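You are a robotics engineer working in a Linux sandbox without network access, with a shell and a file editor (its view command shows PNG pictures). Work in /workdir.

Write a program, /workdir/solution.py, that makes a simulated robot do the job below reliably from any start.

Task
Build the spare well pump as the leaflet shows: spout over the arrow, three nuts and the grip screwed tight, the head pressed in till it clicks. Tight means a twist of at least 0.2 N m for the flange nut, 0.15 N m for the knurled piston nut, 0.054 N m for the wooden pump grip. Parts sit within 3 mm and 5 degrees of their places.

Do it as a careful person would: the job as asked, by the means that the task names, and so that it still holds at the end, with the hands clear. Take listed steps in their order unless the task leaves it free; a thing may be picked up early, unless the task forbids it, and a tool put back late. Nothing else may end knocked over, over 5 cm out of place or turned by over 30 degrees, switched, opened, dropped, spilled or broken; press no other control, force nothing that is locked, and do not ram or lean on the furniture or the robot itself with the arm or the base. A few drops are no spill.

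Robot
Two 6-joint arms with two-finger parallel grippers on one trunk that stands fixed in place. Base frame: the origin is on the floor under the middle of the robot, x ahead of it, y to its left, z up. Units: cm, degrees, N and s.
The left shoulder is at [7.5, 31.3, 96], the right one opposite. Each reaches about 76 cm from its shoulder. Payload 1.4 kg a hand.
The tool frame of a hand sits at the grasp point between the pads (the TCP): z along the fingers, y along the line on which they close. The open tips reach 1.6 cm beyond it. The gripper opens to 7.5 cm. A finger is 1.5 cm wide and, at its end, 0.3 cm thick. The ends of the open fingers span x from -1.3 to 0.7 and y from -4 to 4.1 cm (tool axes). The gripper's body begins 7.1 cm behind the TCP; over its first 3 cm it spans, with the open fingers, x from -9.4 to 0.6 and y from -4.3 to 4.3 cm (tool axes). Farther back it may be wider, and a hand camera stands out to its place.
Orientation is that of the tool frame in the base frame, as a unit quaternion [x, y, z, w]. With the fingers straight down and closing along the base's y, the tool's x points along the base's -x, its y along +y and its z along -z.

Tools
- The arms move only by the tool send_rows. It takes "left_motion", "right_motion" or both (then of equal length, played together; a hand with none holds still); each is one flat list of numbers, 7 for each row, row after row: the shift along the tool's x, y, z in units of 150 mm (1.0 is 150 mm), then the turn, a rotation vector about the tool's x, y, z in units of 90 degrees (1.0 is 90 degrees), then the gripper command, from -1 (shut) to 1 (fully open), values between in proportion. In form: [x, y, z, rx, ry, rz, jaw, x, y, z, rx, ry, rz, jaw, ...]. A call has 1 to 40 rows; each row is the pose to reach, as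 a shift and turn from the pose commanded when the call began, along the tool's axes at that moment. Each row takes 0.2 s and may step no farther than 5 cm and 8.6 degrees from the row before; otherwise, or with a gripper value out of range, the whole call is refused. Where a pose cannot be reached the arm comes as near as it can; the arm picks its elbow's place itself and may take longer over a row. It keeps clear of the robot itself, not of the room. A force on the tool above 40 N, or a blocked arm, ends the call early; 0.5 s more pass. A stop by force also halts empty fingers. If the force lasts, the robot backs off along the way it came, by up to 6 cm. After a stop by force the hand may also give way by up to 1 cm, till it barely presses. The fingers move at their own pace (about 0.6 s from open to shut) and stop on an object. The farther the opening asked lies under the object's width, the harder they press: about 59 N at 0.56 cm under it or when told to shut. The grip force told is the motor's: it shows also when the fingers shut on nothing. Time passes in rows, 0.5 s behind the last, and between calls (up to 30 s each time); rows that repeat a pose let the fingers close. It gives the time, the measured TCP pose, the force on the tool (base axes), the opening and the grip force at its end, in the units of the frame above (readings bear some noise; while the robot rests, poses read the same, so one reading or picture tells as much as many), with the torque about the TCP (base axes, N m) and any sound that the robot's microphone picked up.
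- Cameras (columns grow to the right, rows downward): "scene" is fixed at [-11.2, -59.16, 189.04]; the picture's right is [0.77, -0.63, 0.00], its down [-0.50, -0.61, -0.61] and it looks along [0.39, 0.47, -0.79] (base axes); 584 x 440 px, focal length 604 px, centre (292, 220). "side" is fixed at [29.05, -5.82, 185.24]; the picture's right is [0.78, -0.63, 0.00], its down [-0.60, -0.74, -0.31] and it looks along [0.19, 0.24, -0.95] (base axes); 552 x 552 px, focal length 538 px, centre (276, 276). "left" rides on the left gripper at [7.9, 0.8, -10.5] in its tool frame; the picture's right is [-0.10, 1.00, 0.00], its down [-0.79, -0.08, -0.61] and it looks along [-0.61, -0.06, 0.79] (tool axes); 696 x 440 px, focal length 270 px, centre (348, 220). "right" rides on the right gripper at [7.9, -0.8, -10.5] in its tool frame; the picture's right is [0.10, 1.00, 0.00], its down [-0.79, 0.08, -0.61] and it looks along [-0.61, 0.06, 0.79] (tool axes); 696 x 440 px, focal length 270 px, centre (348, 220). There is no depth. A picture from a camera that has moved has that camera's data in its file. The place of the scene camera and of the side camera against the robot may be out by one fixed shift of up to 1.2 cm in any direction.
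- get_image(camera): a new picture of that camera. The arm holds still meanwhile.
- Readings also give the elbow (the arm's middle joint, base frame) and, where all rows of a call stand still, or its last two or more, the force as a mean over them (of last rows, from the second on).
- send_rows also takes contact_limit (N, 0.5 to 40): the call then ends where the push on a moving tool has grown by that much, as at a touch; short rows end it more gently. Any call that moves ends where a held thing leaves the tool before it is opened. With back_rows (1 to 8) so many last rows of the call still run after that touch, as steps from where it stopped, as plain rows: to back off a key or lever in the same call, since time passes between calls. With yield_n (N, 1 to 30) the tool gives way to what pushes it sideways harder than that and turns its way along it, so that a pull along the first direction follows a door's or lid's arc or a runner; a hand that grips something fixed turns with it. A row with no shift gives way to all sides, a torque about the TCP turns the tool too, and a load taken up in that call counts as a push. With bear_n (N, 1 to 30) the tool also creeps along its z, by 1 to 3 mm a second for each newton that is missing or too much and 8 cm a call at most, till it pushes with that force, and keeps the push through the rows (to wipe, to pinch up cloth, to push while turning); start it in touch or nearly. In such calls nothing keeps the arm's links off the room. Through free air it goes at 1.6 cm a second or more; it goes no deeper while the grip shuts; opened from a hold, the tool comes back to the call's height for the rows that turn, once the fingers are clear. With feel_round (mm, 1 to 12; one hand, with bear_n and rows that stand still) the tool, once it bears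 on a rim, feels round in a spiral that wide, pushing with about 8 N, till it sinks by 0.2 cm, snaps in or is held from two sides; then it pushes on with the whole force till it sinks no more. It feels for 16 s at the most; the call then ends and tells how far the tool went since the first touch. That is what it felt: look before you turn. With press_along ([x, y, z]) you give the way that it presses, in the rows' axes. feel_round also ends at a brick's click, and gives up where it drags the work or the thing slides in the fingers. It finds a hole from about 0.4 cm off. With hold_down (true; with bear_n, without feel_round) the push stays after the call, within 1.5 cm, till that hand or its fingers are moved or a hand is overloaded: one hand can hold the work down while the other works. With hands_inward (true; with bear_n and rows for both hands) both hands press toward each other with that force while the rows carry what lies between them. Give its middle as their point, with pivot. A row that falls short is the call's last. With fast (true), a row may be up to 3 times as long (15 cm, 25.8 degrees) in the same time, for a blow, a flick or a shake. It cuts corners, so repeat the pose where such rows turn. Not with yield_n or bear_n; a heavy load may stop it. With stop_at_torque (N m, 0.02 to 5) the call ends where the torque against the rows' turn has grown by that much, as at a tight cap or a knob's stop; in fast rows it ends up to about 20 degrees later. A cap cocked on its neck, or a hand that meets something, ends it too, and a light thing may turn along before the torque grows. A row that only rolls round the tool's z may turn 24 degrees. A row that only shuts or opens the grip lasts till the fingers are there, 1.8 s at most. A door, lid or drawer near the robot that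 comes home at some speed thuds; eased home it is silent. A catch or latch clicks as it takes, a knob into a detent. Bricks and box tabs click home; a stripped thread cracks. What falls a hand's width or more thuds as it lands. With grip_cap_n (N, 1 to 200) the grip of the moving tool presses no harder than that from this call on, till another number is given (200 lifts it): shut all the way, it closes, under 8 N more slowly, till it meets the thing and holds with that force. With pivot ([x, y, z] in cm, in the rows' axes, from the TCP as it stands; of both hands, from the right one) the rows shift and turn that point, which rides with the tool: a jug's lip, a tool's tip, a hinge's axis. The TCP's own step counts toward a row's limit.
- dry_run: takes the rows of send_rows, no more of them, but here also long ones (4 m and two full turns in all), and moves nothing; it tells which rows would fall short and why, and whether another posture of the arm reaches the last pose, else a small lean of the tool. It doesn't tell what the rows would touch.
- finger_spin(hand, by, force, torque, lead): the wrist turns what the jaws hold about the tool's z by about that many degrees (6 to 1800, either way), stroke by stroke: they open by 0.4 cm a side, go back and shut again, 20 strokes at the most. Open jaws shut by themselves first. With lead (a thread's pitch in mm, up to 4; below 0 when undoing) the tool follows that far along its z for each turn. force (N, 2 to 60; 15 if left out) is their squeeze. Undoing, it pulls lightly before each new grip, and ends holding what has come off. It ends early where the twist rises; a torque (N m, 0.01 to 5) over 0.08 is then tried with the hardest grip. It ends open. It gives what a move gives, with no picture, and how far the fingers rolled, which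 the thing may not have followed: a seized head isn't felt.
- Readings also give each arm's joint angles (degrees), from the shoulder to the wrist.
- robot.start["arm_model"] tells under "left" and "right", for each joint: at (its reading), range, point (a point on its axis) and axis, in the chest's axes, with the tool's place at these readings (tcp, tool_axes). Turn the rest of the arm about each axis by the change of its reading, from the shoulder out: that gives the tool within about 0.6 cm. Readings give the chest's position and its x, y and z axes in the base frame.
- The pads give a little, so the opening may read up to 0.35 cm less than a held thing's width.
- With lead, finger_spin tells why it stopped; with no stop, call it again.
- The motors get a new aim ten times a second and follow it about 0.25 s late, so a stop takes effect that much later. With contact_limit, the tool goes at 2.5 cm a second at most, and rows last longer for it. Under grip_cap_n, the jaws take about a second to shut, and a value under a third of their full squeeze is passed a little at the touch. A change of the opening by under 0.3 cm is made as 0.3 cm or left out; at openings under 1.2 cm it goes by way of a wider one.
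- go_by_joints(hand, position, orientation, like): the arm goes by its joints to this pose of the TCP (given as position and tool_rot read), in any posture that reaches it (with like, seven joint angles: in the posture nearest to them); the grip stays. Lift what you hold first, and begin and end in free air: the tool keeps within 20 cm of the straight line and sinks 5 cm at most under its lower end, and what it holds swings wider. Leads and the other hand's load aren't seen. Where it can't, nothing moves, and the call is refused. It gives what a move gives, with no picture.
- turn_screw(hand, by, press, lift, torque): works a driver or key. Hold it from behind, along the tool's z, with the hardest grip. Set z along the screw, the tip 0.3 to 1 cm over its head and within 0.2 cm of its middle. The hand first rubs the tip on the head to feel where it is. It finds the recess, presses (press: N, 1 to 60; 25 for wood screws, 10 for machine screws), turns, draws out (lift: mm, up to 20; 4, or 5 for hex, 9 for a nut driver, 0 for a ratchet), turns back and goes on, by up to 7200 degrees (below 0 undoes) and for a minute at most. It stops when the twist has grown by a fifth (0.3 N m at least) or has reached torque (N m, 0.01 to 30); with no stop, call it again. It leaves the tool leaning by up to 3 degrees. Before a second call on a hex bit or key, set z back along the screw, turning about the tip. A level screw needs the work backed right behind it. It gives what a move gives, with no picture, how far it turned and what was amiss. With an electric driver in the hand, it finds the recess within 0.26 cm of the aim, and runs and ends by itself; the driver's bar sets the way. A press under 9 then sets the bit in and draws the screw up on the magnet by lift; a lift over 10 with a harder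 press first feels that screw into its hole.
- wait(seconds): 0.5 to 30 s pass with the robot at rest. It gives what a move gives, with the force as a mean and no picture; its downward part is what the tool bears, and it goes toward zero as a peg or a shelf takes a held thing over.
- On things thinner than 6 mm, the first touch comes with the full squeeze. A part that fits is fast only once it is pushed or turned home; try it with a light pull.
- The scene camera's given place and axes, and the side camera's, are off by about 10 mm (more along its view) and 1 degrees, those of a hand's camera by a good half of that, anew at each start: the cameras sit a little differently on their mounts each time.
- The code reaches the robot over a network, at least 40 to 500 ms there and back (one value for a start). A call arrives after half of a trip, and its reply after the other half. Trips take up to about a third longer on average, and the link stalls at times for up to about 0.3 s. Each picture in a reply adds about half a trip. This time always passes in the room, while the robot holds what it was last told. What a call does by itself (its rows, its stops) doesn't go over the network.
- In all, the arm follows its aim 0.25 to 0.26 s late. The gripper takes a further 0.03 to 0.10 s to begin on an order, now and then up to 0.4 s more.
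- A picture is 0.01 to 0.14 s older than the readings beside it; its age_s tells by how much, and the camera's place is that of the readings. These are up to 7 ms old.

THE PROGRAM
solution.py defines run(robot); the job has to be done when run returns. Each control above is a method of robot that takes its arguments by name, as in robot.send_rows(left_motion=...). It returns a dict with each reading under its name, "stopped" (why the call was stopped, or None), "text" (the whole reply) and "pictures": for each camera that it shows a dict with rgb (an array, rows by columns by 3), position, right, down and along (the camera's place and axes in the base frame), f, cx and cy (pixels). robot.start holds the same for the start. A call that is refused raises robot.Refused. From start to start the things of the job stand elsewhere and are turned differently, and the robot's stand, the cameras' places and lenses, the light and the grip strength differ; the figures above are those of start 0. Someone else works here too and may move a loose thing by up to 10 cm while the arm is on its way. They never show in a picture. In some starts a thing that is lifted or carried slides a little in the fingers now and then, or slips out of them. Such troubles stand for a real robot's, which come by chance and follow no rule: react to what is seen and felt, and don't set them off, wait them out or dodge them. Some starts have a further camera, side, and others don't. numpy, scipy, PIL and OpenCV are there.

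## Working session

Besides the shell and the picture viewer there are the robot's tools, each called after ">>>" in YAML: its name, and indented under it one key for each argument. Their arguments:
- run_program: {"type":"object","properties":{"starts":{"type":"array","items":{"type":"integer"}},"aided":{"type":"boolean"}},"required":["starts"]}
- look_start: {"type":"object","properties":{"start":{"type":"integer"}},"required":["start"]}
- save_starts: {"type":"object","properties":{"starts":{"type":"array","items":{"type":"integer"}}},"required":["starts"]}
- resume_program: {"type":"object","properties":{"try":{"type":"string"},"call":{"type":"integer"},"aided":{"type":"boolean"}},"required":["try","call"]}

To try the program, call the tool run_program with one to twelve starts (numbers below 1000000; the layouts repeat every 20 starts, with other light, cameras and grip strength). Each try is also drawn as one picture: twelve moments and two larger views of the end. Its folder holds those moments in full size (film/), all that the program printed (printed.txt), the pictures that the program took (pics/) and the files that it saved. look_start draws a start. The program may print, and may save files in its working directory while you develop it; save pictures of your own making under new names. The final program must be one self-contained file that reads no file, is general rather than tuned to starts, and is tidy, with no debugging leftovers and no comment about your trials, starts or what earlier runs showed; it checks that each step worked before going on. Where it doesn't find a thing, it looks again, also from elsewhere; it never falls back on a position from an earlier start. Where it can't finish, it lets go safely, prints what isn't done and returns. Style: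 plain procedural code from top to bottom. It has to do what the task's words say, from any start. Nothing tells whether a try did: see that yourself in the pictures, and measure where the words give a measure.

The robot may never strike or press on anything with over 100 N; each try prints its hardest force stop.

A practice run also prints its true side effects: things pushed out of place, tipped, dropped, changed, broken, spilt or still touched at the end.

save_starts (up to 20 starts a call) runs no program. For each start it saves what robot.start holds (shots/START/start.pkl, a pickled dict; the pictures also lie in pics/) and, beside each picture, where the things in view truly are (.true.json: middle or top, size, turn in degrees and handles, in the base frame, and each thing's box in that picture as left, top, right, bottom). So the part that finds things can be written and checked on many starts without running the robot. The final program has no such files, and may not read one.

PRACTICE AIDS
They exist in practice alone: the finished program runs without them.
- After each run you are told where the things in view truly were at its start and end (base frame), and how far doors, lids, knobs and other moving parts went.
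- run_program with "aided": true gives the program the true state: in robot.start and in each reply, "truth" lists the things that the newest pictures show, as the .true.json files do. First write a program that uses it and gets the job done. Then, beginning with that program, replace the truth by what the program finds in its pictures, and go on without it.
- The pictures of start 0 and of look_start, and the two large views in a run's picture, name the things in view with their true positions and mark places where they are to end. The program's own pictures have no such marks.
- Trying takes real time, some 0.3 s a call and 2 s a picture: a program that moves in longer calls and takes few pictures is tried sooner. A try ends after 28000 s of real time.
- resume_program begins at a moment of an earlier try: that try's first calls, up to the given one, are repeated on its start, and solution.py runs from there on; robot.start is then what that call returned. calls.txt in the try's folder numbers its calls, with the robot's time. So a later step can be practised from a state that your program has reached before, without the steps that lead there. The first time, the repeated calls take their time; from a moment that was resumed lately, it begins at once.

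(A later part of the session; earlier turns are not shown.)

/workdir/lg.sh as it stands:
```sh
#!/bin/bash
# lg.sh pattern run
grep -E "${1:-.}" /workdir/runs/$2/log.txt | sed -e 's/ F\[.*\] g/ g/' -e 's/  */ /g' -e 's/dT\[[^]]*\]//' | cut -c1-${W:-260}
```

```bash
cd /workdir; W=200 ./lg.sh "." 052_start19 | sed -n '/>>>> set the barrel on/,$p' | grep -v "^ [a-z]*[0-9]* (" | head -90
```

```text
>>>> set the barrel on
>> reach left barrel (58.35 42.63 83.88 h-39.7 p44.9 r0.1)
>> park right
#178 t277 r n13 (27.09 -37.89 101.04 h10.1 p20.0 r-0.3) lag[0.03 0.13 0. ] [-0.3 0.1 0.2] g3.08/0.0 
#179 t280 l n9 (52.25 42.97 87.81 h14.0 p45.2 r-0.1) lag[-0.05 -0.28 0.02] [ 0.1 -0.1 -0. ] g7.49/0.2 
#180 t282 l n7 (56.20 44.30 86.80 h-39.5 p45.0 r0.0) lag[ 0.01 -0.12 0.07] [-0.1 0.1 0.2] g7.49/0.0 
#181 look l  boar:243/100 head:85/90 foot:722/91 grip:60/97 barr:1238/85 nut1:250/97 popp:63/93 left:249/93 |
>> expect barrel 1238/0.85/0.86
#182 t284 l n2 (57.53 43.26 85.10 h-39.8 p44.9 r-0.2) lag[-0.03 -0.08 0.14] [-0.3 0.2 0. ] g7.49/0.2 
#183 look l  boar:255/100 head:89/93 foot:761/94 barr:1319/86 nut1:279/97 left:249/96 |
#184 t286 l n1 (58.30 42.72 83.98 h-39.8 p45.0 r-0.1) lag[-0.05 0.06 0.09] [-0.2 0.1 0.2] g7.49/0.0 
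#185 t287 l n1 (58.29 42.67 83.87 h-39.9 p44.9 r0.2) lag[-0.07 0.05 0.01] [0. 0. 0.1] g7.49/0.1 
#186 t289 l n3 (58.33 42.73 83.98 h-39.8 p44.8 r0.0) lag[-0.03 0.11 0.13] [-0.1 0.2 0.1] g5.5/53.0 {'grip_cap_n': 200} 
#187 t290 l n2 (57.78 42.63 86.66 h-39.5 p43.4 r-1.0) lag[-0.6 -0.09 -0.74] [0.1 1.8 0.3] g5.5/52.6 
#188 look l  boar:218/98 head:102/94 foot:766/91 grip:72/97 barr:1221/86 nut1:285/98 popp:80/92 left:165/97 | barrel d[-0.08 -0.05 -0.08] off[ 6.58 38.12 -3.91] tilt2.1
>> expect barrel 1221/0.86/0.76
#189 t294 l n6 (53.75 33.37 91.79 h3.8 p40.7 r0.1) lag[-0.76 -0.42 -0.73] [-0.1 2.5 -0.2] g5.5/52.9 
#190 t296 l n8 (49.82 4.83 91.79 h-32.4 p42.5 r0.0) lag[-0.96 0.34 -0.65] [1.1 2.3 0.1] g5.5/52.9 
>> watch right
#191 t300 r n10 (42.14 -5.63 87.32 h49.8 p64.8 r0.1) lag[-0.29 -0.23 -0.08] [-0.1 0.2 -0.2] g7.47/0.0 
#192 look r  boar:354/100 foot:951/87 barr:544/91 nut2:112/88 popp:121/91 righ:236/96 | barrel d[-0.13 0.13 -0.05] off[-1.47 0.66 1.23] tilt3.1
#193 look l  boar:332/96 foot:229/96 grip:185/88 barr:1261/87 knur:113/100 seal:119/74 left:165/93 | barrel d[-0.01 -0.03 0. ] off[-1.48 0.63 1.23] tilt2.9
>> expect barrel 544/0.91/0.92 1261/0.87/0.78
>> enter left barrel
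#194 t302 l n1 (49.75 4.85 90.24 h-32.6 p42.8 r0.1) lag[-1.06 0.42 -0.49] [ 1.3 2.1 -0.2] g5.5/52.8 
#195 t303 l n1 (49.98 4.77 90.22 h-32.6 p42.6 r0.1) lag[-1.73 0.66 -1. ] [ 2.4 4.2 -0.3] g5.5/52.7 
#196 t304 l n1 (50.20 4.72 90.24 h-32.8 p44.0 r-0.2) lag[-1.92 0.67 -1.28] [ 2.3 4.8 -0.7] g5.5/53.4 
#197 t305 l n1 (50.20 4.68 90.19 h-32.7 p44.0 r0.0) lag[-1.95 0.54 -1.35] [ 2.2 4.9 -0.9] g5.49/53.1 
#198 t306 l n1 (50.20 4.73 90.22 h-32.7 p44.0 r-0.1) lag[-1.98 0.46 -1.37] [ 1.9 5. -1.2] g5.49/53.4 
#199 t308 l n1 (50.22 4.78 90.24 h-32.7 p44.0 r-0.1) lag[-1.99 0.42 -1.38] [ 1.7 5.2 -1.5] g5.49/53.2 
#200 t309 l n1 (50.20 4.75 90.21 h-32.5 p44.0 r-0.2) lag[-2.03 0.35 -1.42] [ 1.4 5.4 -1.6] g5.49/53.0 
#201 t310 l n1 (50.16 4.72 90.21 h-32.1 p43.9 r0.3) lag[-2.09 0.25 -1.45] [ 1.6 5.3 -1.4] g5.49/52.8 
#202 look r  boar:338/100 foot:870/86 barr:569/58 nut2:113/87 popp:118/94 righ:236/97 | barrel d[-0.06 0.03 -0.04] off[-0.85 0.37 -0.3 ] tilt1.4
#203 look l  boar:399/100 foot:230/98 grip:184/94 barr:1210/88 knur:114/100 seal:102/64 left:162/93 | barrel d[-0.57 0.29 0.05] off[-1.42 0.67 -0.25] tilt3.9
#204 t314 l n1 (50.25 4.73 90.12 h-32.2 p46.1 r-0.3) lag[-2.16 0.17 -1.57] [ 1.8 5.5 -1.8] g5.5/52.8 
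#205 t315 l n1 (50.33 4.78 90.09 h-32.0 p46.1 r-0.5) lag[-2.13 0.17 -1.58] [ 1.6 5.6 -1.8] g5.49/53.0 
#206 t316 l n1 (50.32 4.76 90.11 h-32.2 p46.2 r-0.5) lag[-2.12 0.16 -1.58] [ 1.4 5.6 -2. ] g5.49/53.3 
#207 t317 l n1 (50.32 4.76 90.11 h-32.2 p46.2 r-0.5) lag[-2.12 0.15 -1.58] [ 1.3 5.7 -2.2] g5.49/53.0 
#208 t318 l n1 (50.29 4.73 90.07 h-31.8 p46.2 r-0.3) lag[-2.15 0.11 -1.62] [ 1.3 5.7 -2.1] g5.49/52.9 
#209 t319 l n1 (50.33 4.78 90.09 h-31.8 p46.2 r-0.4) lag[-2.13 0.11 -1.62] [ 1.2 5.7 -2. ] g5.49/53.2 
#210 t320 l n1 (50.34 4.78 90.09 h-31.8 p46.2 r-0.4) lag[-2.1 0.11 -1.63] [ 1.2 5.7 -1.9] g5.49/53.1 
#211 t322 l n1 (50.39 4.79 90.11 h-31.8 p45.9 r-0.4) lag[-2.03 0.13 -1.62] [ 1.3 6.1 -1.8] g5.49/53.3 
#212 look r  boar:338/100 foot:863/86 barr:564/57 nut2:113/89 popp:118/94 righ:236/97 | barrel d[ 0.01 -0. 0.01] off[-0.78 0.5 -0.3 ] tilt1.8
#213 look l  boar:427/99 foot:205/98 grip:189/97 barr:1207/90 knur:116/99 seal:172/88 left:151/92 | barrel d[-0.55 0.3 0.06] off[-1.33 0.8 -0.25] tilt5.5
#214 t326 l n1 (50.27 4.86 90.10 h-31.4 p49.3 r-0.1) lag[-2. 0.15 -1.72] [ 1.6 6.2 -2.2] g5.5/52.6 
#215 t327 l n1 (50.25 4.85 90.08 h-31.4 p49.7 r0.1) lag[-2.02 0.21 -1.7 ] [ 1.7 5.8 -2.3] g5.5/52.2 
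#216 t328 l n1 (50.24 4.83 90.06 h-31.4 p49.7 r0.1) lag[-2.06 0.24 -1.67] [ 1.9 5.6 -2.5] g5.5/52.8 
#217 t330 l n1 (50.27 4.85 90.07 h-31.2 p49.9 r-0.0) lag[-2.05 0.28 -1.63] [ 1.9 5.3 -2.5] g5.5/53.4 
#218 t331 l n1 (50.31 4.81 90.07 h-31.2 p49.6 r-0.1) lag[-2.02 0.3 -1.59] [ 2.1 5.6 -2.5] g5.5/52.7 
#219 t332 l n1 (50.31 4.81 90.07 h-31.1 p49.7 r-0.1) lag[-2.01 0.33 -1.59] [ 2.1 5.5 -2.4] g5.5/52.9 
#220 t333 l n1 (50.31 4.81 90.07 h-31.1 p49.7 r-0.1) lag[-2. 0.36 -1.59] [ 2.2 5.5 -2.3] g5.5/53.4 
#221 t334 l n1 (50.36 4.79 90.05 h-31.1 p49.7 r-0.1) lag[-1.93 0.37 -1.6 ] [ 2.2 5.4 -2.2] g5.5/52.5 
#222 look r  boar:338/100 foot:868/88 barr:549/55 nut2:115/88 popp:114/97 righ:236/97 | barrel d[-0. 0.01 0.01] off[-0.74 0.49 -0.35] tilt1.6
#223 look l  boar:397/100 head:135/100 foot:174/98 grip:209/95 barr:1210/90 knur:122/100 seal:214/83 left:144/100 | barrel d[-0.61 0.35 0.06] off[-1.35 0.83 -0.3 ] tilt4.9
#224 t338 l n1 (50.53 4.65 90.01 h-30.6 p53.2 r-0.2) lag[-1.76 0.24 -1.74] [ 2.1 5.2 -2.4] g5.5/53.2 
#225 t339 l n1 (50.52 4.66 89.99 h-30.6 p53.0 r-0.3) lag[-1.69 0.24 -1.81] [ 2.2 5.3 -2.3] g5.5/53.4 
#226 t340 l n1 (50.46 4.78 90.07 h-29.9 p53.2 r-0.2) lag[-1.67 0.34 -1.79] [ 2.1 5.1 -1.6] g5.5/52.8 
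#227 t341 l n1 (50.45 4.80 90.07 h-30.0 p53.2 r-0.3) lag[-1.65 0.45 -1.77] [ 2.1 5.1 -1.2] g5.5/52.8 
#228 t342 l n1 (50.41 4.73 90.04 h-30.0 p53.3 r-0.2) lag[-1.67 0.48 -1.77] [ 2.2 4.9 -0.6] g5.5/52.4 
#229 t343 l n1 (50.47 4.79 90.03 h-30.5 p53.5 r-0.2) lag[-1.61 0.57 -1.78] [ 2.2 4.7 -0.7] g5.5/53.0 
#230 t344 l n1 (50.47 4.77 90.06 h-30.5 p53.5 r-0.2) lag[-1.57 0.64 -1.73] [ 2.3 4.6 -0.7] g5.5/53.2 
#231 t346 l n1 (50.46 4.75 90.04 h-30.5 p53.5 r-0.2) lag[-1.55 0.69 -1.75] [ 2.3 4.6 -0.7] g5.5/52.6 
#232 look r  boar:338/100 foot:868/88 barr:545/53 nut2:112/85 popp:116/95 righ:236/97 | barrel d[ 0.01 -0.01 0.02] off[-0.61 0.43 -0.35] tilt1.0
#233 look l  boar:406/100 head:324/97 foot:128/97 grip:230/96 barr:1143/84 knur:130/100 seal:231/84 left:124/100 | barrel d[-0.78 0.46 0.05] off[-1.38 0.89 -0.3 ] tilt6.6
#234 t350 l n1 (50.41 4.72 89.98 h-30.6 p58.4 r0.3) lag[-1.35 0.6 -1.87] [ 2.9 4.9 -0.8] g5.5/53.1 
#235 t351 l n1 (50.35 4.68 89.98 h-30.6 p58.6 r0.3) lag[-1.33 0.56 -1.89] [ 2.9 4.6 -1. ] g5.5/53.7 
#236 t352 l n1 (50.35 4.68 89.98 h-30.6 p58.6 r0.3) lag[-1.33 0.52 -1.92] [ 3. 4.6 -1.1] g5.5/53.2 
#237 t353 l n1 (50.29 4.75 90.06 h-30.4 p59.1 r0.1) lag[-1.38 0.54 -1.86] [ 2.8 4.2 -1. ] g5.5/52.8 
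#238 t354 l n1 (50.32 4.77 90.01 h-30.3 p59.1 r0.1) lag[-1.41 0.59 -1.87] [ 2.8 4.2 -0.9] g5.5/53.3 
#239 t355 l n1 (50.27 4.70 90.01 h-30.4 p59.1 r0.1) lag[-1.48 0.56 -1.84] [ 2.8 4.2 -0.8] g5.5/53.0 
#240 t356 l n1 (50.37 4.78 89.97 h-30.6 p59.0 r0.1) lag[-1.45 0.61 -1.85] [ 2.8 4.3 -0.9] g5.5/52.8 
#241 t357 l n1 (50.38 4.75 89.97 h-30.5 p58.8 r-0.1) lag[-1.41 0.63 -1.85] [ 2.7 4.5 -0.8] g5.5/53.1 
#242 look r  boar:355/100 foot:858/86 barr:515/52 nut2:114/78 popp:114/96 righ:236/97 | barrel d[ 0.01 -0.01 0.02] off[-0.56 0.32 -0.39] tilt1.2
#243 look l  boar:330/100 head:343/95 grip:103/92 barr:1132/86 knur:129/100 pist:110/92 seal:224/86 left:106/100 | barrel d[-0.8 0.45 0.07] off[-1.36 0.78 -0.32] tilt5.8
>> sinks left barrel 0.7
#244 t363 l n8 (50.80 4.41 89.64 h-30.5 p65.1 r0.1) lag[-0.88 0.27 -1.22] [ 2. 3.1 -0.8] g5.5/52.3 
#245 look r  boar:355/100 foot:858/87 barr:623/93 nut2:116/83 popp:93/99 righ:236/97 | barrel d[-1.34 0.88 0.27] off[-1.26 0.77 -0.43] tilt8.0
#246 look l  boar:249/100 head:379/96 barr:1165/83 knur:122/100 pist:112/96 seal:103/96 left:64/90 | barrel d[-0.04 -0.08 -0.01] off[-1.3 0.69 -0.44] tilt8.0
#247 t370 l n21 (50.92 4.58 89.63 h-29.9 p73.4 r0.6) lag[ 0.26 -0.16 0.28] [ 0.3 -0.9 -0.6] g5.5/52.3 
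#248 t372 l n6 (50.95 4.53 89.59 h-30.5 p74.3 r1.1) lag[-0.61 0.32 -1.15] [ 2.6 2. -1.2] g5.5/52.9 
#249 look r  boar:338/100 foot:850/84 barr:595/94 nut2:114/76 popp:93/96 righ:236/95 | barrel d[-1.42 0.92 0.18] off[-1.06 1.07 -0.53] tilt8.0
#250 look l  boar:195/100 head:316/98 foot:60/80 barr:991/84 knur:112/93 pist:128/94 left:61/100 | barrel d[-0.05 -0.09 -0.01] off[-1.11 0.99 -0.53] tilt7.9
#251 t376 l n6 (50.36 4.58 89.78 h-31.1 p79.6 r2.3) lag[-1.15 0.33 -2.66] [ 5.6 4.4 -1.9] g5.51/53.4 
#252 look r  boar:338/100 foot:837/85 barr:612/95 nut2:114/81 popp:93/97 righ:236/97 | barrel d[-0.36 0.36 -0.03] off[-1.06 1.12 -0.46] tilt5.3
#253 look l  boar:88/100 head:165/92 barr:1036/83 pist:130/95 left:64/100 | barrel d[ 0.02 -0.05 -0.03] off[-1.04 1.08 -0.49] tilt5.2
#254 t378 l n1 (50.52 4.49 89.78 h-31.0 p82.3 r1.4) lag[-0.99 0.25 -2.27] [ 4.9 3.7 -1.8] g5.57/52.6 
#255 t379 l n1 (50.70 4.47 89.82 h-30.7 p82.3 r0.3) lag[-1.08 0.27 -2.18] [ 5.5 3.3 -2.4] g5.57/53.1 
#256 t380 l n1 (50.85 4.35 89.84 h-30.3 p82.3 r-0.3) lag[-1.03 0.2 -2.14] [ 5.6 3.2 -2.6] g5.59/52.2 
#257 t382 l n1 (50.85 4.32 89.87 h-30.2 p82.3 r-0.5) lag[-1.01 0.13 -2.11] [ 5.6 3.2 -2.6] g5.58/53.4 
#258 t382 l n1 (50.88 4.38 89.89 h-30.1 p82.4 r-0.6) lag[-0.96 0.13 -2.1 ] [ 5.6 3.2 -2.6] g5.58/52.4 
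```

```bash
cd /workdir; W=200 ./lg.sh "." 052_start6 | grep -v "^ [a-z]*[0-9]* (" | awk '/>>>> lay/{p=1} p' | head -90;  W=200 ./lg.sh "pist|!!!|stopp|force" 052_start6 | head -30
```

```text
>>>> lay the gasket on
>> reach left gasket (41.01 36.30 75.28 h88.6 p24.8 r-0.1)
>> park right
#208 t357 l n11 (40.71 32.60 79.19 h35.0 p38.1 r-3.6) lag[-0.06 -0.11 0.08] [-0.1 0.2 -0.4] g7.5/0.1 
#209 t359 l n7 (40.78 34.59 78.95 h88.2 p24.9 r0.1) lag[-0.16 -0.02 0.04] [ 0.1 0.2 -0.4] g7.5/0.0 
#210 look l  boar:478/100 barr:1331/95 gask:887/98 left:246/100 |
>> expect gasket 887/0.98/0.96
#211 t361 l n2 (40.89 35.64 76.74 h88.7 p24.7 r-0.1) lag[-0.06 0. 0.11] [-0.1 -0.1 -0. ] g7.5/0.1 
#212 look l  boar:475/100 barr:1120/96 gask:997/98 left:246/100 |
#213 t363 l n1 (40.89 36.21 75.39 h88.8 p24.7 r0.2) lag[-0.08 -0.06 0.12] [-0.1 0.2 0.1] g7.5/0.1 
#214 t364 l n1 (40.92 36.19 75.28 h88.8 p24.7 r0.3) lag[-0.1 -0.1 0.05] [-0.1 0.4 0.1] g7.5/0.1 
#215 t366 l n3 (40.95 36.25 75.27 h88.8 p24.7 r0.2) lag[-0.07 -0.04 0.04] [-0.1 0.3 0.1] g5.29/3.7 
#216 t367 l n2 (40.76 36.24 78.63 h88.7 p24.8 r0.4) lag[-0.21 -0.04 -0.09] [ 0. 0.2 -0. ] g5.29/4.4 
#217 look l  boar:390/100 barr:1206/92 gask:979/98 left:217/100 | gasket d[-0.03 0. -0. ] off[-10.56 29.87 -2.33] tilt0.8
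>> expect gasket 979/0.98/0.99
#218 t373 l n19 (43.50 10.71 85.36 h-60.8 p24.9 r-0.0) lag[-0.11 0.09 0.02] [-0.3 -0.1 0.4] g5.29/3.8 
#219 t375 l n5 (51.20 7.27 82.90 h-95.8 p24.9 r-0.4) lag[-0.04 0.1 0.02] [ 0. -0.1 0.1] g5.29/3.9 
>> watch right
#220 t378 r n11 (40.02 1.02 96.47 h7.5 p64.8 r0.1) lag[-0. -0.11 -0.04] [0.1 0.1 0.1] g7.48/0.1 
#221 t380 r n4 (39.14 6.27 90.35 h-3.8 p65.0 r0.0) lag[ 0.64 -2.93 3.04] [-0.4 -0.3 5.7] g7.48/0.1 ['right hand out of reach, approached as far as the arm can: row 3 (row 3: the arm would meet the oth
#222 t381 r n2 (39.13 6.54 90.24 h-4.1 p65.0 r0.2) lag[ 0.62 -2.66 2.93] [-0.2 -0.3 5.5] g7.48/0.0 ['right hand out of reach, approached as far as the arm can: row 1 (row 1: the arm would meet the oth
#223 t383 r n2 (39.12 6.54 90.25 h-4.1 p65.0 r0.2) lag[ 0.61 -2.65 2.94] [-0.2 -0.3 5.5] g7.48/0.0 ['right hand out of reach, approached as far as the arm can: row 1 (row 1: the arm would meet the oth
!!!! Trouble('the right hand finds no free way') ['lay_in', 'bring_in', 'fetch', 'watch', 'travel']
>> free_hands 
>> set_down left gasket
>> park right
#224 t386 r n12 (28.93 -36.46 103.80 h9.4 p20.0 r-0.4) lag[-0.33 0.07 0.17] [-0.4 -0.2 -0.6] g7.48/0.0 
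#225 t388 r n1 (26.64 -37.83 101.11 h9.4 p19.7 r-0.4) lag[-0.34 0.17 0.12] [-0.4 0.1 -0.6] g7.48/0.1 
#226 t390 l n5 (48.56 8.50 84.74 h-60.6 p25.0 r-0.7) lag[-0.13 0.03 -0.11] [-0.2 0.3 -0. ] g5.29/4.0 
#227 t394 l n14 (38.01 35.79 80.18 h49.8 p25.2 r-0.3) lag[-0.09 -0.04 0.06] [ 0.2 -0. -0.4] g5.29/3.8 
#228 t396 l n5 (40.91 36.34 77.19 h88.5 p24.7 r-0.7) lag[-0.06 -0.03 0.01] [-0.2 -0.1 -0.1] g5.29/4.0 
#229 look l  boar:437/100 barr:1195/89 gask:985/98 left:217/100 | gasket d[-0.01 -0.01 0.07] off[-10.38 29.99 -3.68] tilt0.7
#230 t397 l n1 (40.95 36.35 75.70 h89.0 p24.6 r-0.7) lag[-0.02 -0.04 0.03] [-0.5 -0. 0.3] g5.29/4.1 
#231 t399 l n3 (40.80 36.39 75.24 h88.9 p24.6 r-0.5) lag[-0.17 0. 0.21] [-0.4 0.2 0.2] g5.29/4.8 
#232 t400 l n2 (40.72 36.37 75.09 h88.8 p25.0 r-0.4) lag[-0.25 -0.02 0.07] [-0. 0.3 0.1] g7.5/0.2 {'grip_cap_n': 200} 
#233 t402 l n3 (40.49 34.64 78.61 h88.8 p24.9 r-0.2) lag[-0.15 -0.03 -0.1 ] [-0.1 0.2 0. ] g7.5/0.0 
>> lay gasket (40.95 36.78 73.95 tilt0.2@152 yaw-1.1)
#234 look l  boar:477/100 barr:1224/91 gask:894/98 left:246/100 |
>> expect gasket 894/0.98/0.96
>> park right
>> park left
#235 t406 l n12 (27.08 38.16 101.04 h-10.4 p19.8 r0.3) lag[0. 0.08 0.05] [0. 0.2 0. ] g7.5/0.0 
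#236 t409 l n8 (29.90 10.05 106.03 h-0.1 p18.0 r-0.1) lag[-0.1 0.05 0.03] [-0.1 -0. -0.1] g0.0/34.6 
#238 t412 l n5 (33.86 15.10 100.09 h34.9 p9.9 r0.1) lag[-0.12 0.1 0.09] [ 0. 0.1 -0.1] g7.5/0.0 
#240 t415 l n5 (37.86 28.04 99.97 h0.2 p15.0 r-0.0) lag[-0.13 0.05 -0.03] [-0. -0. 0.2] g0.0/38.8 
#242 t418 l n8 (35.96 22.11 101.08 h-64.5 p18.2 r-0.2) lag[-0.03 0.12 0.07] [-0.3 0. 0.5] g7.5/0.0 
>> park left
#244 t422 l n7 (26.91 38.02 101.19 h-10.2 p19.9 r0.1) lag[-0.09 0.03 0.19] [ 0.2 0. -0.2] g7.5/0.0 
#245 t424 r n8 (29.82 -9.85 105.96 h-0.4 p18.4 r-0.3) lag[-0.19 0.18 -0.04] [-0.2 -0.4 -0.4] g0.0/37.9 
#247 t427 r n5 (33.79 -14.97 100.09 h-35.2 p10.6 r-0.4) lag[-0.19 0.05 0.1 ] [-0.6 -0.3 -0.2] g7.48/0.1 
#249 t430 r n5 (37.70 -28.02 100.13 h-0.7 p15.0 r-0.6) lag[-0.28 -0.02 0.14] [-0.5 -0.1 -0.8] g0.0/38.2 
#251 t434 r n8 (35.88 -22.05 101.10 h64.3 p17.8 r-0.4) lag[-0.11 -0.05 0.11] [-0.3 -0.3 -0.7] g7.5/0.1 
>> park right
#253 t437 r n7 (26.67 -37.87 101.18 h9.8 p20.0 r-0.3) lag[-0.32 0.13 0.19] [-0.3 -0.1 -0.3] g7.5/0.1 
>> search []
>> search []
>> search []
== survey3 call 253 t 437 real 465
>>>> lay the gasket on
>> reach left gasket (40.87 36.39 75.33 h88.9 p25.0 r-0.2)
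>> park right
#254 t442 l n12 (40.65 34.68 79.00 h88.7 p24.7 r-0.1) lag[-0.15 -0.01 0.05] [-0.2 0.1 -0.2] g7.5/0.0 
#255 look l  boar:481/100 barr:1363/95 gask:903/99 left:246/100 |
>> expect gasket 903/0.99/0.95
#256 t444 l n2 (40.81 35.70 76.71 h89.1 p24.7 r-0.3) lag[-0.05 0. 0.04] [-0.3 -0.2 0.2] g7.5/0.1 
#257 look l  boar:471/100 barr:1088/88 gask:995/92 left:246/100 |
#258 t446 l n1 (40.80 36.34 75.42 h89.0 p24.6 r-0.1) lag[-0.08 0.01 0.09] [-0.3 0. 0. ] g7.5/0.1 
#259 t448 l n3 (40.81 36.32 75.37 h89.0 p24.6 r-0.3) lag[-0.07 -0.01 0.05] [-0.3 -0.1 0.1] g5.31/3.6 
#260 t449 l n2 (40.68 36.30 78.81 h88.9 p24.8 r0.0) lag[-0.1 -0.02 -0.05] [ 0.1 0.3 -0.1] g5.31/3.6 
#261 look l  boar:393/100 barr:1184/91 gask:978/99 left:221/100 | gasket d[-0.03 0.06 -0.03] off[-10.67 30.01 -2.25] tilt0.5
>> expect gasket 978/0.99/0.99
#262 t455 l n19 (43.49 10.76 85.54 h-60.8 p24.8 r0.0) lag[-0.13 0.06 0.05] [-0.1 0.1 0.2] g5.31/3.5 
#263 t457 l n5 (51.28 7.25 83.07 h-95.8 p25.2 r-0.1) lag[-0.05 0. 0.04] [-0.1 -0.1 0. ] g5.31/3.6 
>> watch right
#264 t458 r n1 (30.16 -39.04 101.87 h9.3 p20.4 r-0.6) lag[-0.35 0.17 0.23] [-0.2 -0.5 -0.4] g7.5/0.1 
#265 t462 r n14 (38.21 6.83 88.01 h-9.4 p62.9 r-0.9) lag[-0.27 -2.16 0.57] [-0.6 2.1 0.6] g7.5/0.1 ['right hand out of reach, approached as far as the arm can: row 14 (row 14: the arm would meet the o
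#266 t463 r n1 (38.21 6.84 88.02 h-9.4 p62.9 r-0.9) lag[-0.27 -2.14 0.58] [-0.6 2.1 0.6] g7.5/0.0 ['right hand out of reach, approached as far as the arm can: row 1 (row 1: the arm would meet the othe
#267 t465 r n1 (38.21 6.84 88.02 h-9.4 p62.9 r-0.9) lag[-0.27 -2.14 0.58] [-0.6 2.1 0.6] g7.5/0.0 ['right hand out of reach, approached as far as the arm can: row 1 (row 1: the arm would meet the othe
!!!! Trouble('the right hand finds no free way') ['lay_in', 'bring_in', 'fetch', 'watch', 'travel']
>> free_hands 
>> set_down left gasket
>> park right
#268 t467 r n5 (41.83 -8.12 89.75 h15.3 p63.0 r-0.9) lag[ 0. -0.06 0.06] [-0.2 -0.3 -0.4] g7.5/0.0 
#269 t470 r n9 (26.64 -38.01 100.82 h9.8 p20.4 r-0.2) lag[-0.36 -0.03 -0.17] [-0.2 -0.4 -0.2] g7.5/0.1 
#270 t473 l n8 (44.19 10.74 86.83 h-31.8 p24.7 r-0.4) lag[-0.23 0.02 -0.1 ] [-0.1 0.5 -0.3] g5.31/3.7 
#271 t477 l n15 (40.79 36.14 77.26 h88.7 p25.0 r-0.2) lag[-0.13 -0.14 -0.04] [ 0.1 0.1 -0.1] g5.31/3.9 
#272 look l  boar:411/100 barr:1171/91 gask:971/98 left:221/100 | gasket d[ 0.12 -0.05 0.05] off[-10.41 29.85 -3.72] tilt0.5
#273 t478 l n1 (40.80 36.17 75.79 h88.8 p24.8 r-0.2) lag[-0.12 -0.11 -0.03] [-0.2 0.1 0.1] g5.31/3.8 
#274 t480 l n3 (40.83 36.20 75.33 h88.9 p24.8 r-0.0) lag[-0.09 -0.07 0.16] [-0.2 0.3 0.1] g5.31/3.9 
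#275 t481 l n2 (40.84 36.22 75.25 h88.8 p24.8 r-0.2) lag[-0.08 -0.05 0.08] [-0.2 0.1 0.1] g7.5/0.0 {'grip_cap_n': 200} 
>> search ['piston', 'poppet', 'knurl', 'seal', 'nut1', 'nut2']
>> lay piston (44.90 -10.56 73.20 tilt0.0@0 yaw0.0)
 piston (44.97 -10.53 73.24 tilt0.1@36 yaw0.7) None 
>> reach left piston (44.76 -10.53 88.48 h0.7 p69.9 r-0.0)
#23 look l  boar:385/98 head:231/98 seal:157/88 pist:392/94 left:234/100 foot:170/48/t74! |
>> expect piston 392/0.94/0.55
#25 look l  boar:414/100 head:233/100 foot:156/86 seal:180/89 pist:442/99 left:234/100 |
#30 look l  boar:194/100 seal:138/97 pist:415/84 left:198/62 | piston d[ 2.61 -0.24 -0.61] off[ -9.81 -46.73 -10.28] tilt9.0
>> expect piston 415/0.84/0.77
>> set_down left piston
#32 look l  boar:229/100 head:108/100 seal:90/91 pist:394/99 left:194/65 | piston d[ 0.18 0.46 -0.02] off[ -0.22 -51.17 -11.15] tilt2.2
>> lay piston (57.23 -15.62 73.19 tilt0.0@0 yaw-44.8)
#39 look l  boar:194/100 seal:72/91 pist:359/76 left:234/100 |
>> expect piston 359/0.76/0.51
#52 look r  boar:637/96 head:106/83 grip:184/91 foot:636/96 nut1:144/100 nut2:267/99 pist:213/54 righ:227/82 popp:226/30/t67! | nut1 d[ 0.03 0.04 -0.05] off[-18.13 -12.79 -4.55] tilt0.5
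#57 look r  boar:626/100 head:77/94 grip:171/86 foot:708/89 nut1:217/96 nut2:220/84 righ:255/97 pist:243/42/t81! popp:195/46/t69! |
#62 look l  boar:665/99 head:285/99 foot:769/92 barr:263/96 nut1:396/83 nut2:224/100 left:238/98 knur:76/41/t30! pist:285/46/t77! popp:196/35/t63! |
#64 look l  boar:643/86 head:313/98 foot:847/92 barr:140/98 nut1:494/87 nut2:250/100 left:238/96 pist:252/49/t82! |
#68 look l  head:304/97 foot:1075/86 barr:245/95 nut1:599/91 nut2:243/98 left:210/100 pist:397/45/t80! | nut2 d[-0.08 0.13 -0.04] off[-14.11 -17.44 -3.09] tilt0.9
#72 look l  boar:406/100 head:110/96 grip:256/88 nut2:238/95 seal:123/94 left:215/88 pist:561/49/t57! | nut2 d[ 0.03 0.14 -0.03] off[ -7.7 -38.48 -4.59] tilt1.0
>> nudged ['piston']
#77 look l  boar:372/97 head:207/98 grip:194/98 nut2:218/99 seal:98/96 pist:368/83 left:238/96 popp:443/40/t61! |
>> nudged ['piston']
#80 look l  boar:468/100 foot:1955/95 seal:149/97 pist:529/84 left:234/100 |
#82 look l  boar:382/98 foot:2152/93 seal:163/95 pist:610/88 left:233/100 |
>> nudged ['piston']
>> reach left piston (56.26 -14.49 87.71 h-44.7 p70.8 r-0.2)
#92 look l  boar:124/100 head:144/98 seal:65/90 pist:377/96 left:233/98 |
>> expect piston 377/0.96/0.67
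#94 look l  boar:148/95 head:164/100 seal:67/93 pist:404/71 left:233/98 |
```

```bash
cd /workdir; python dev/mont.py 052_start2 22 28 30 37 90 98 -s 0.55 -n 2
```

```text
(no output)
```

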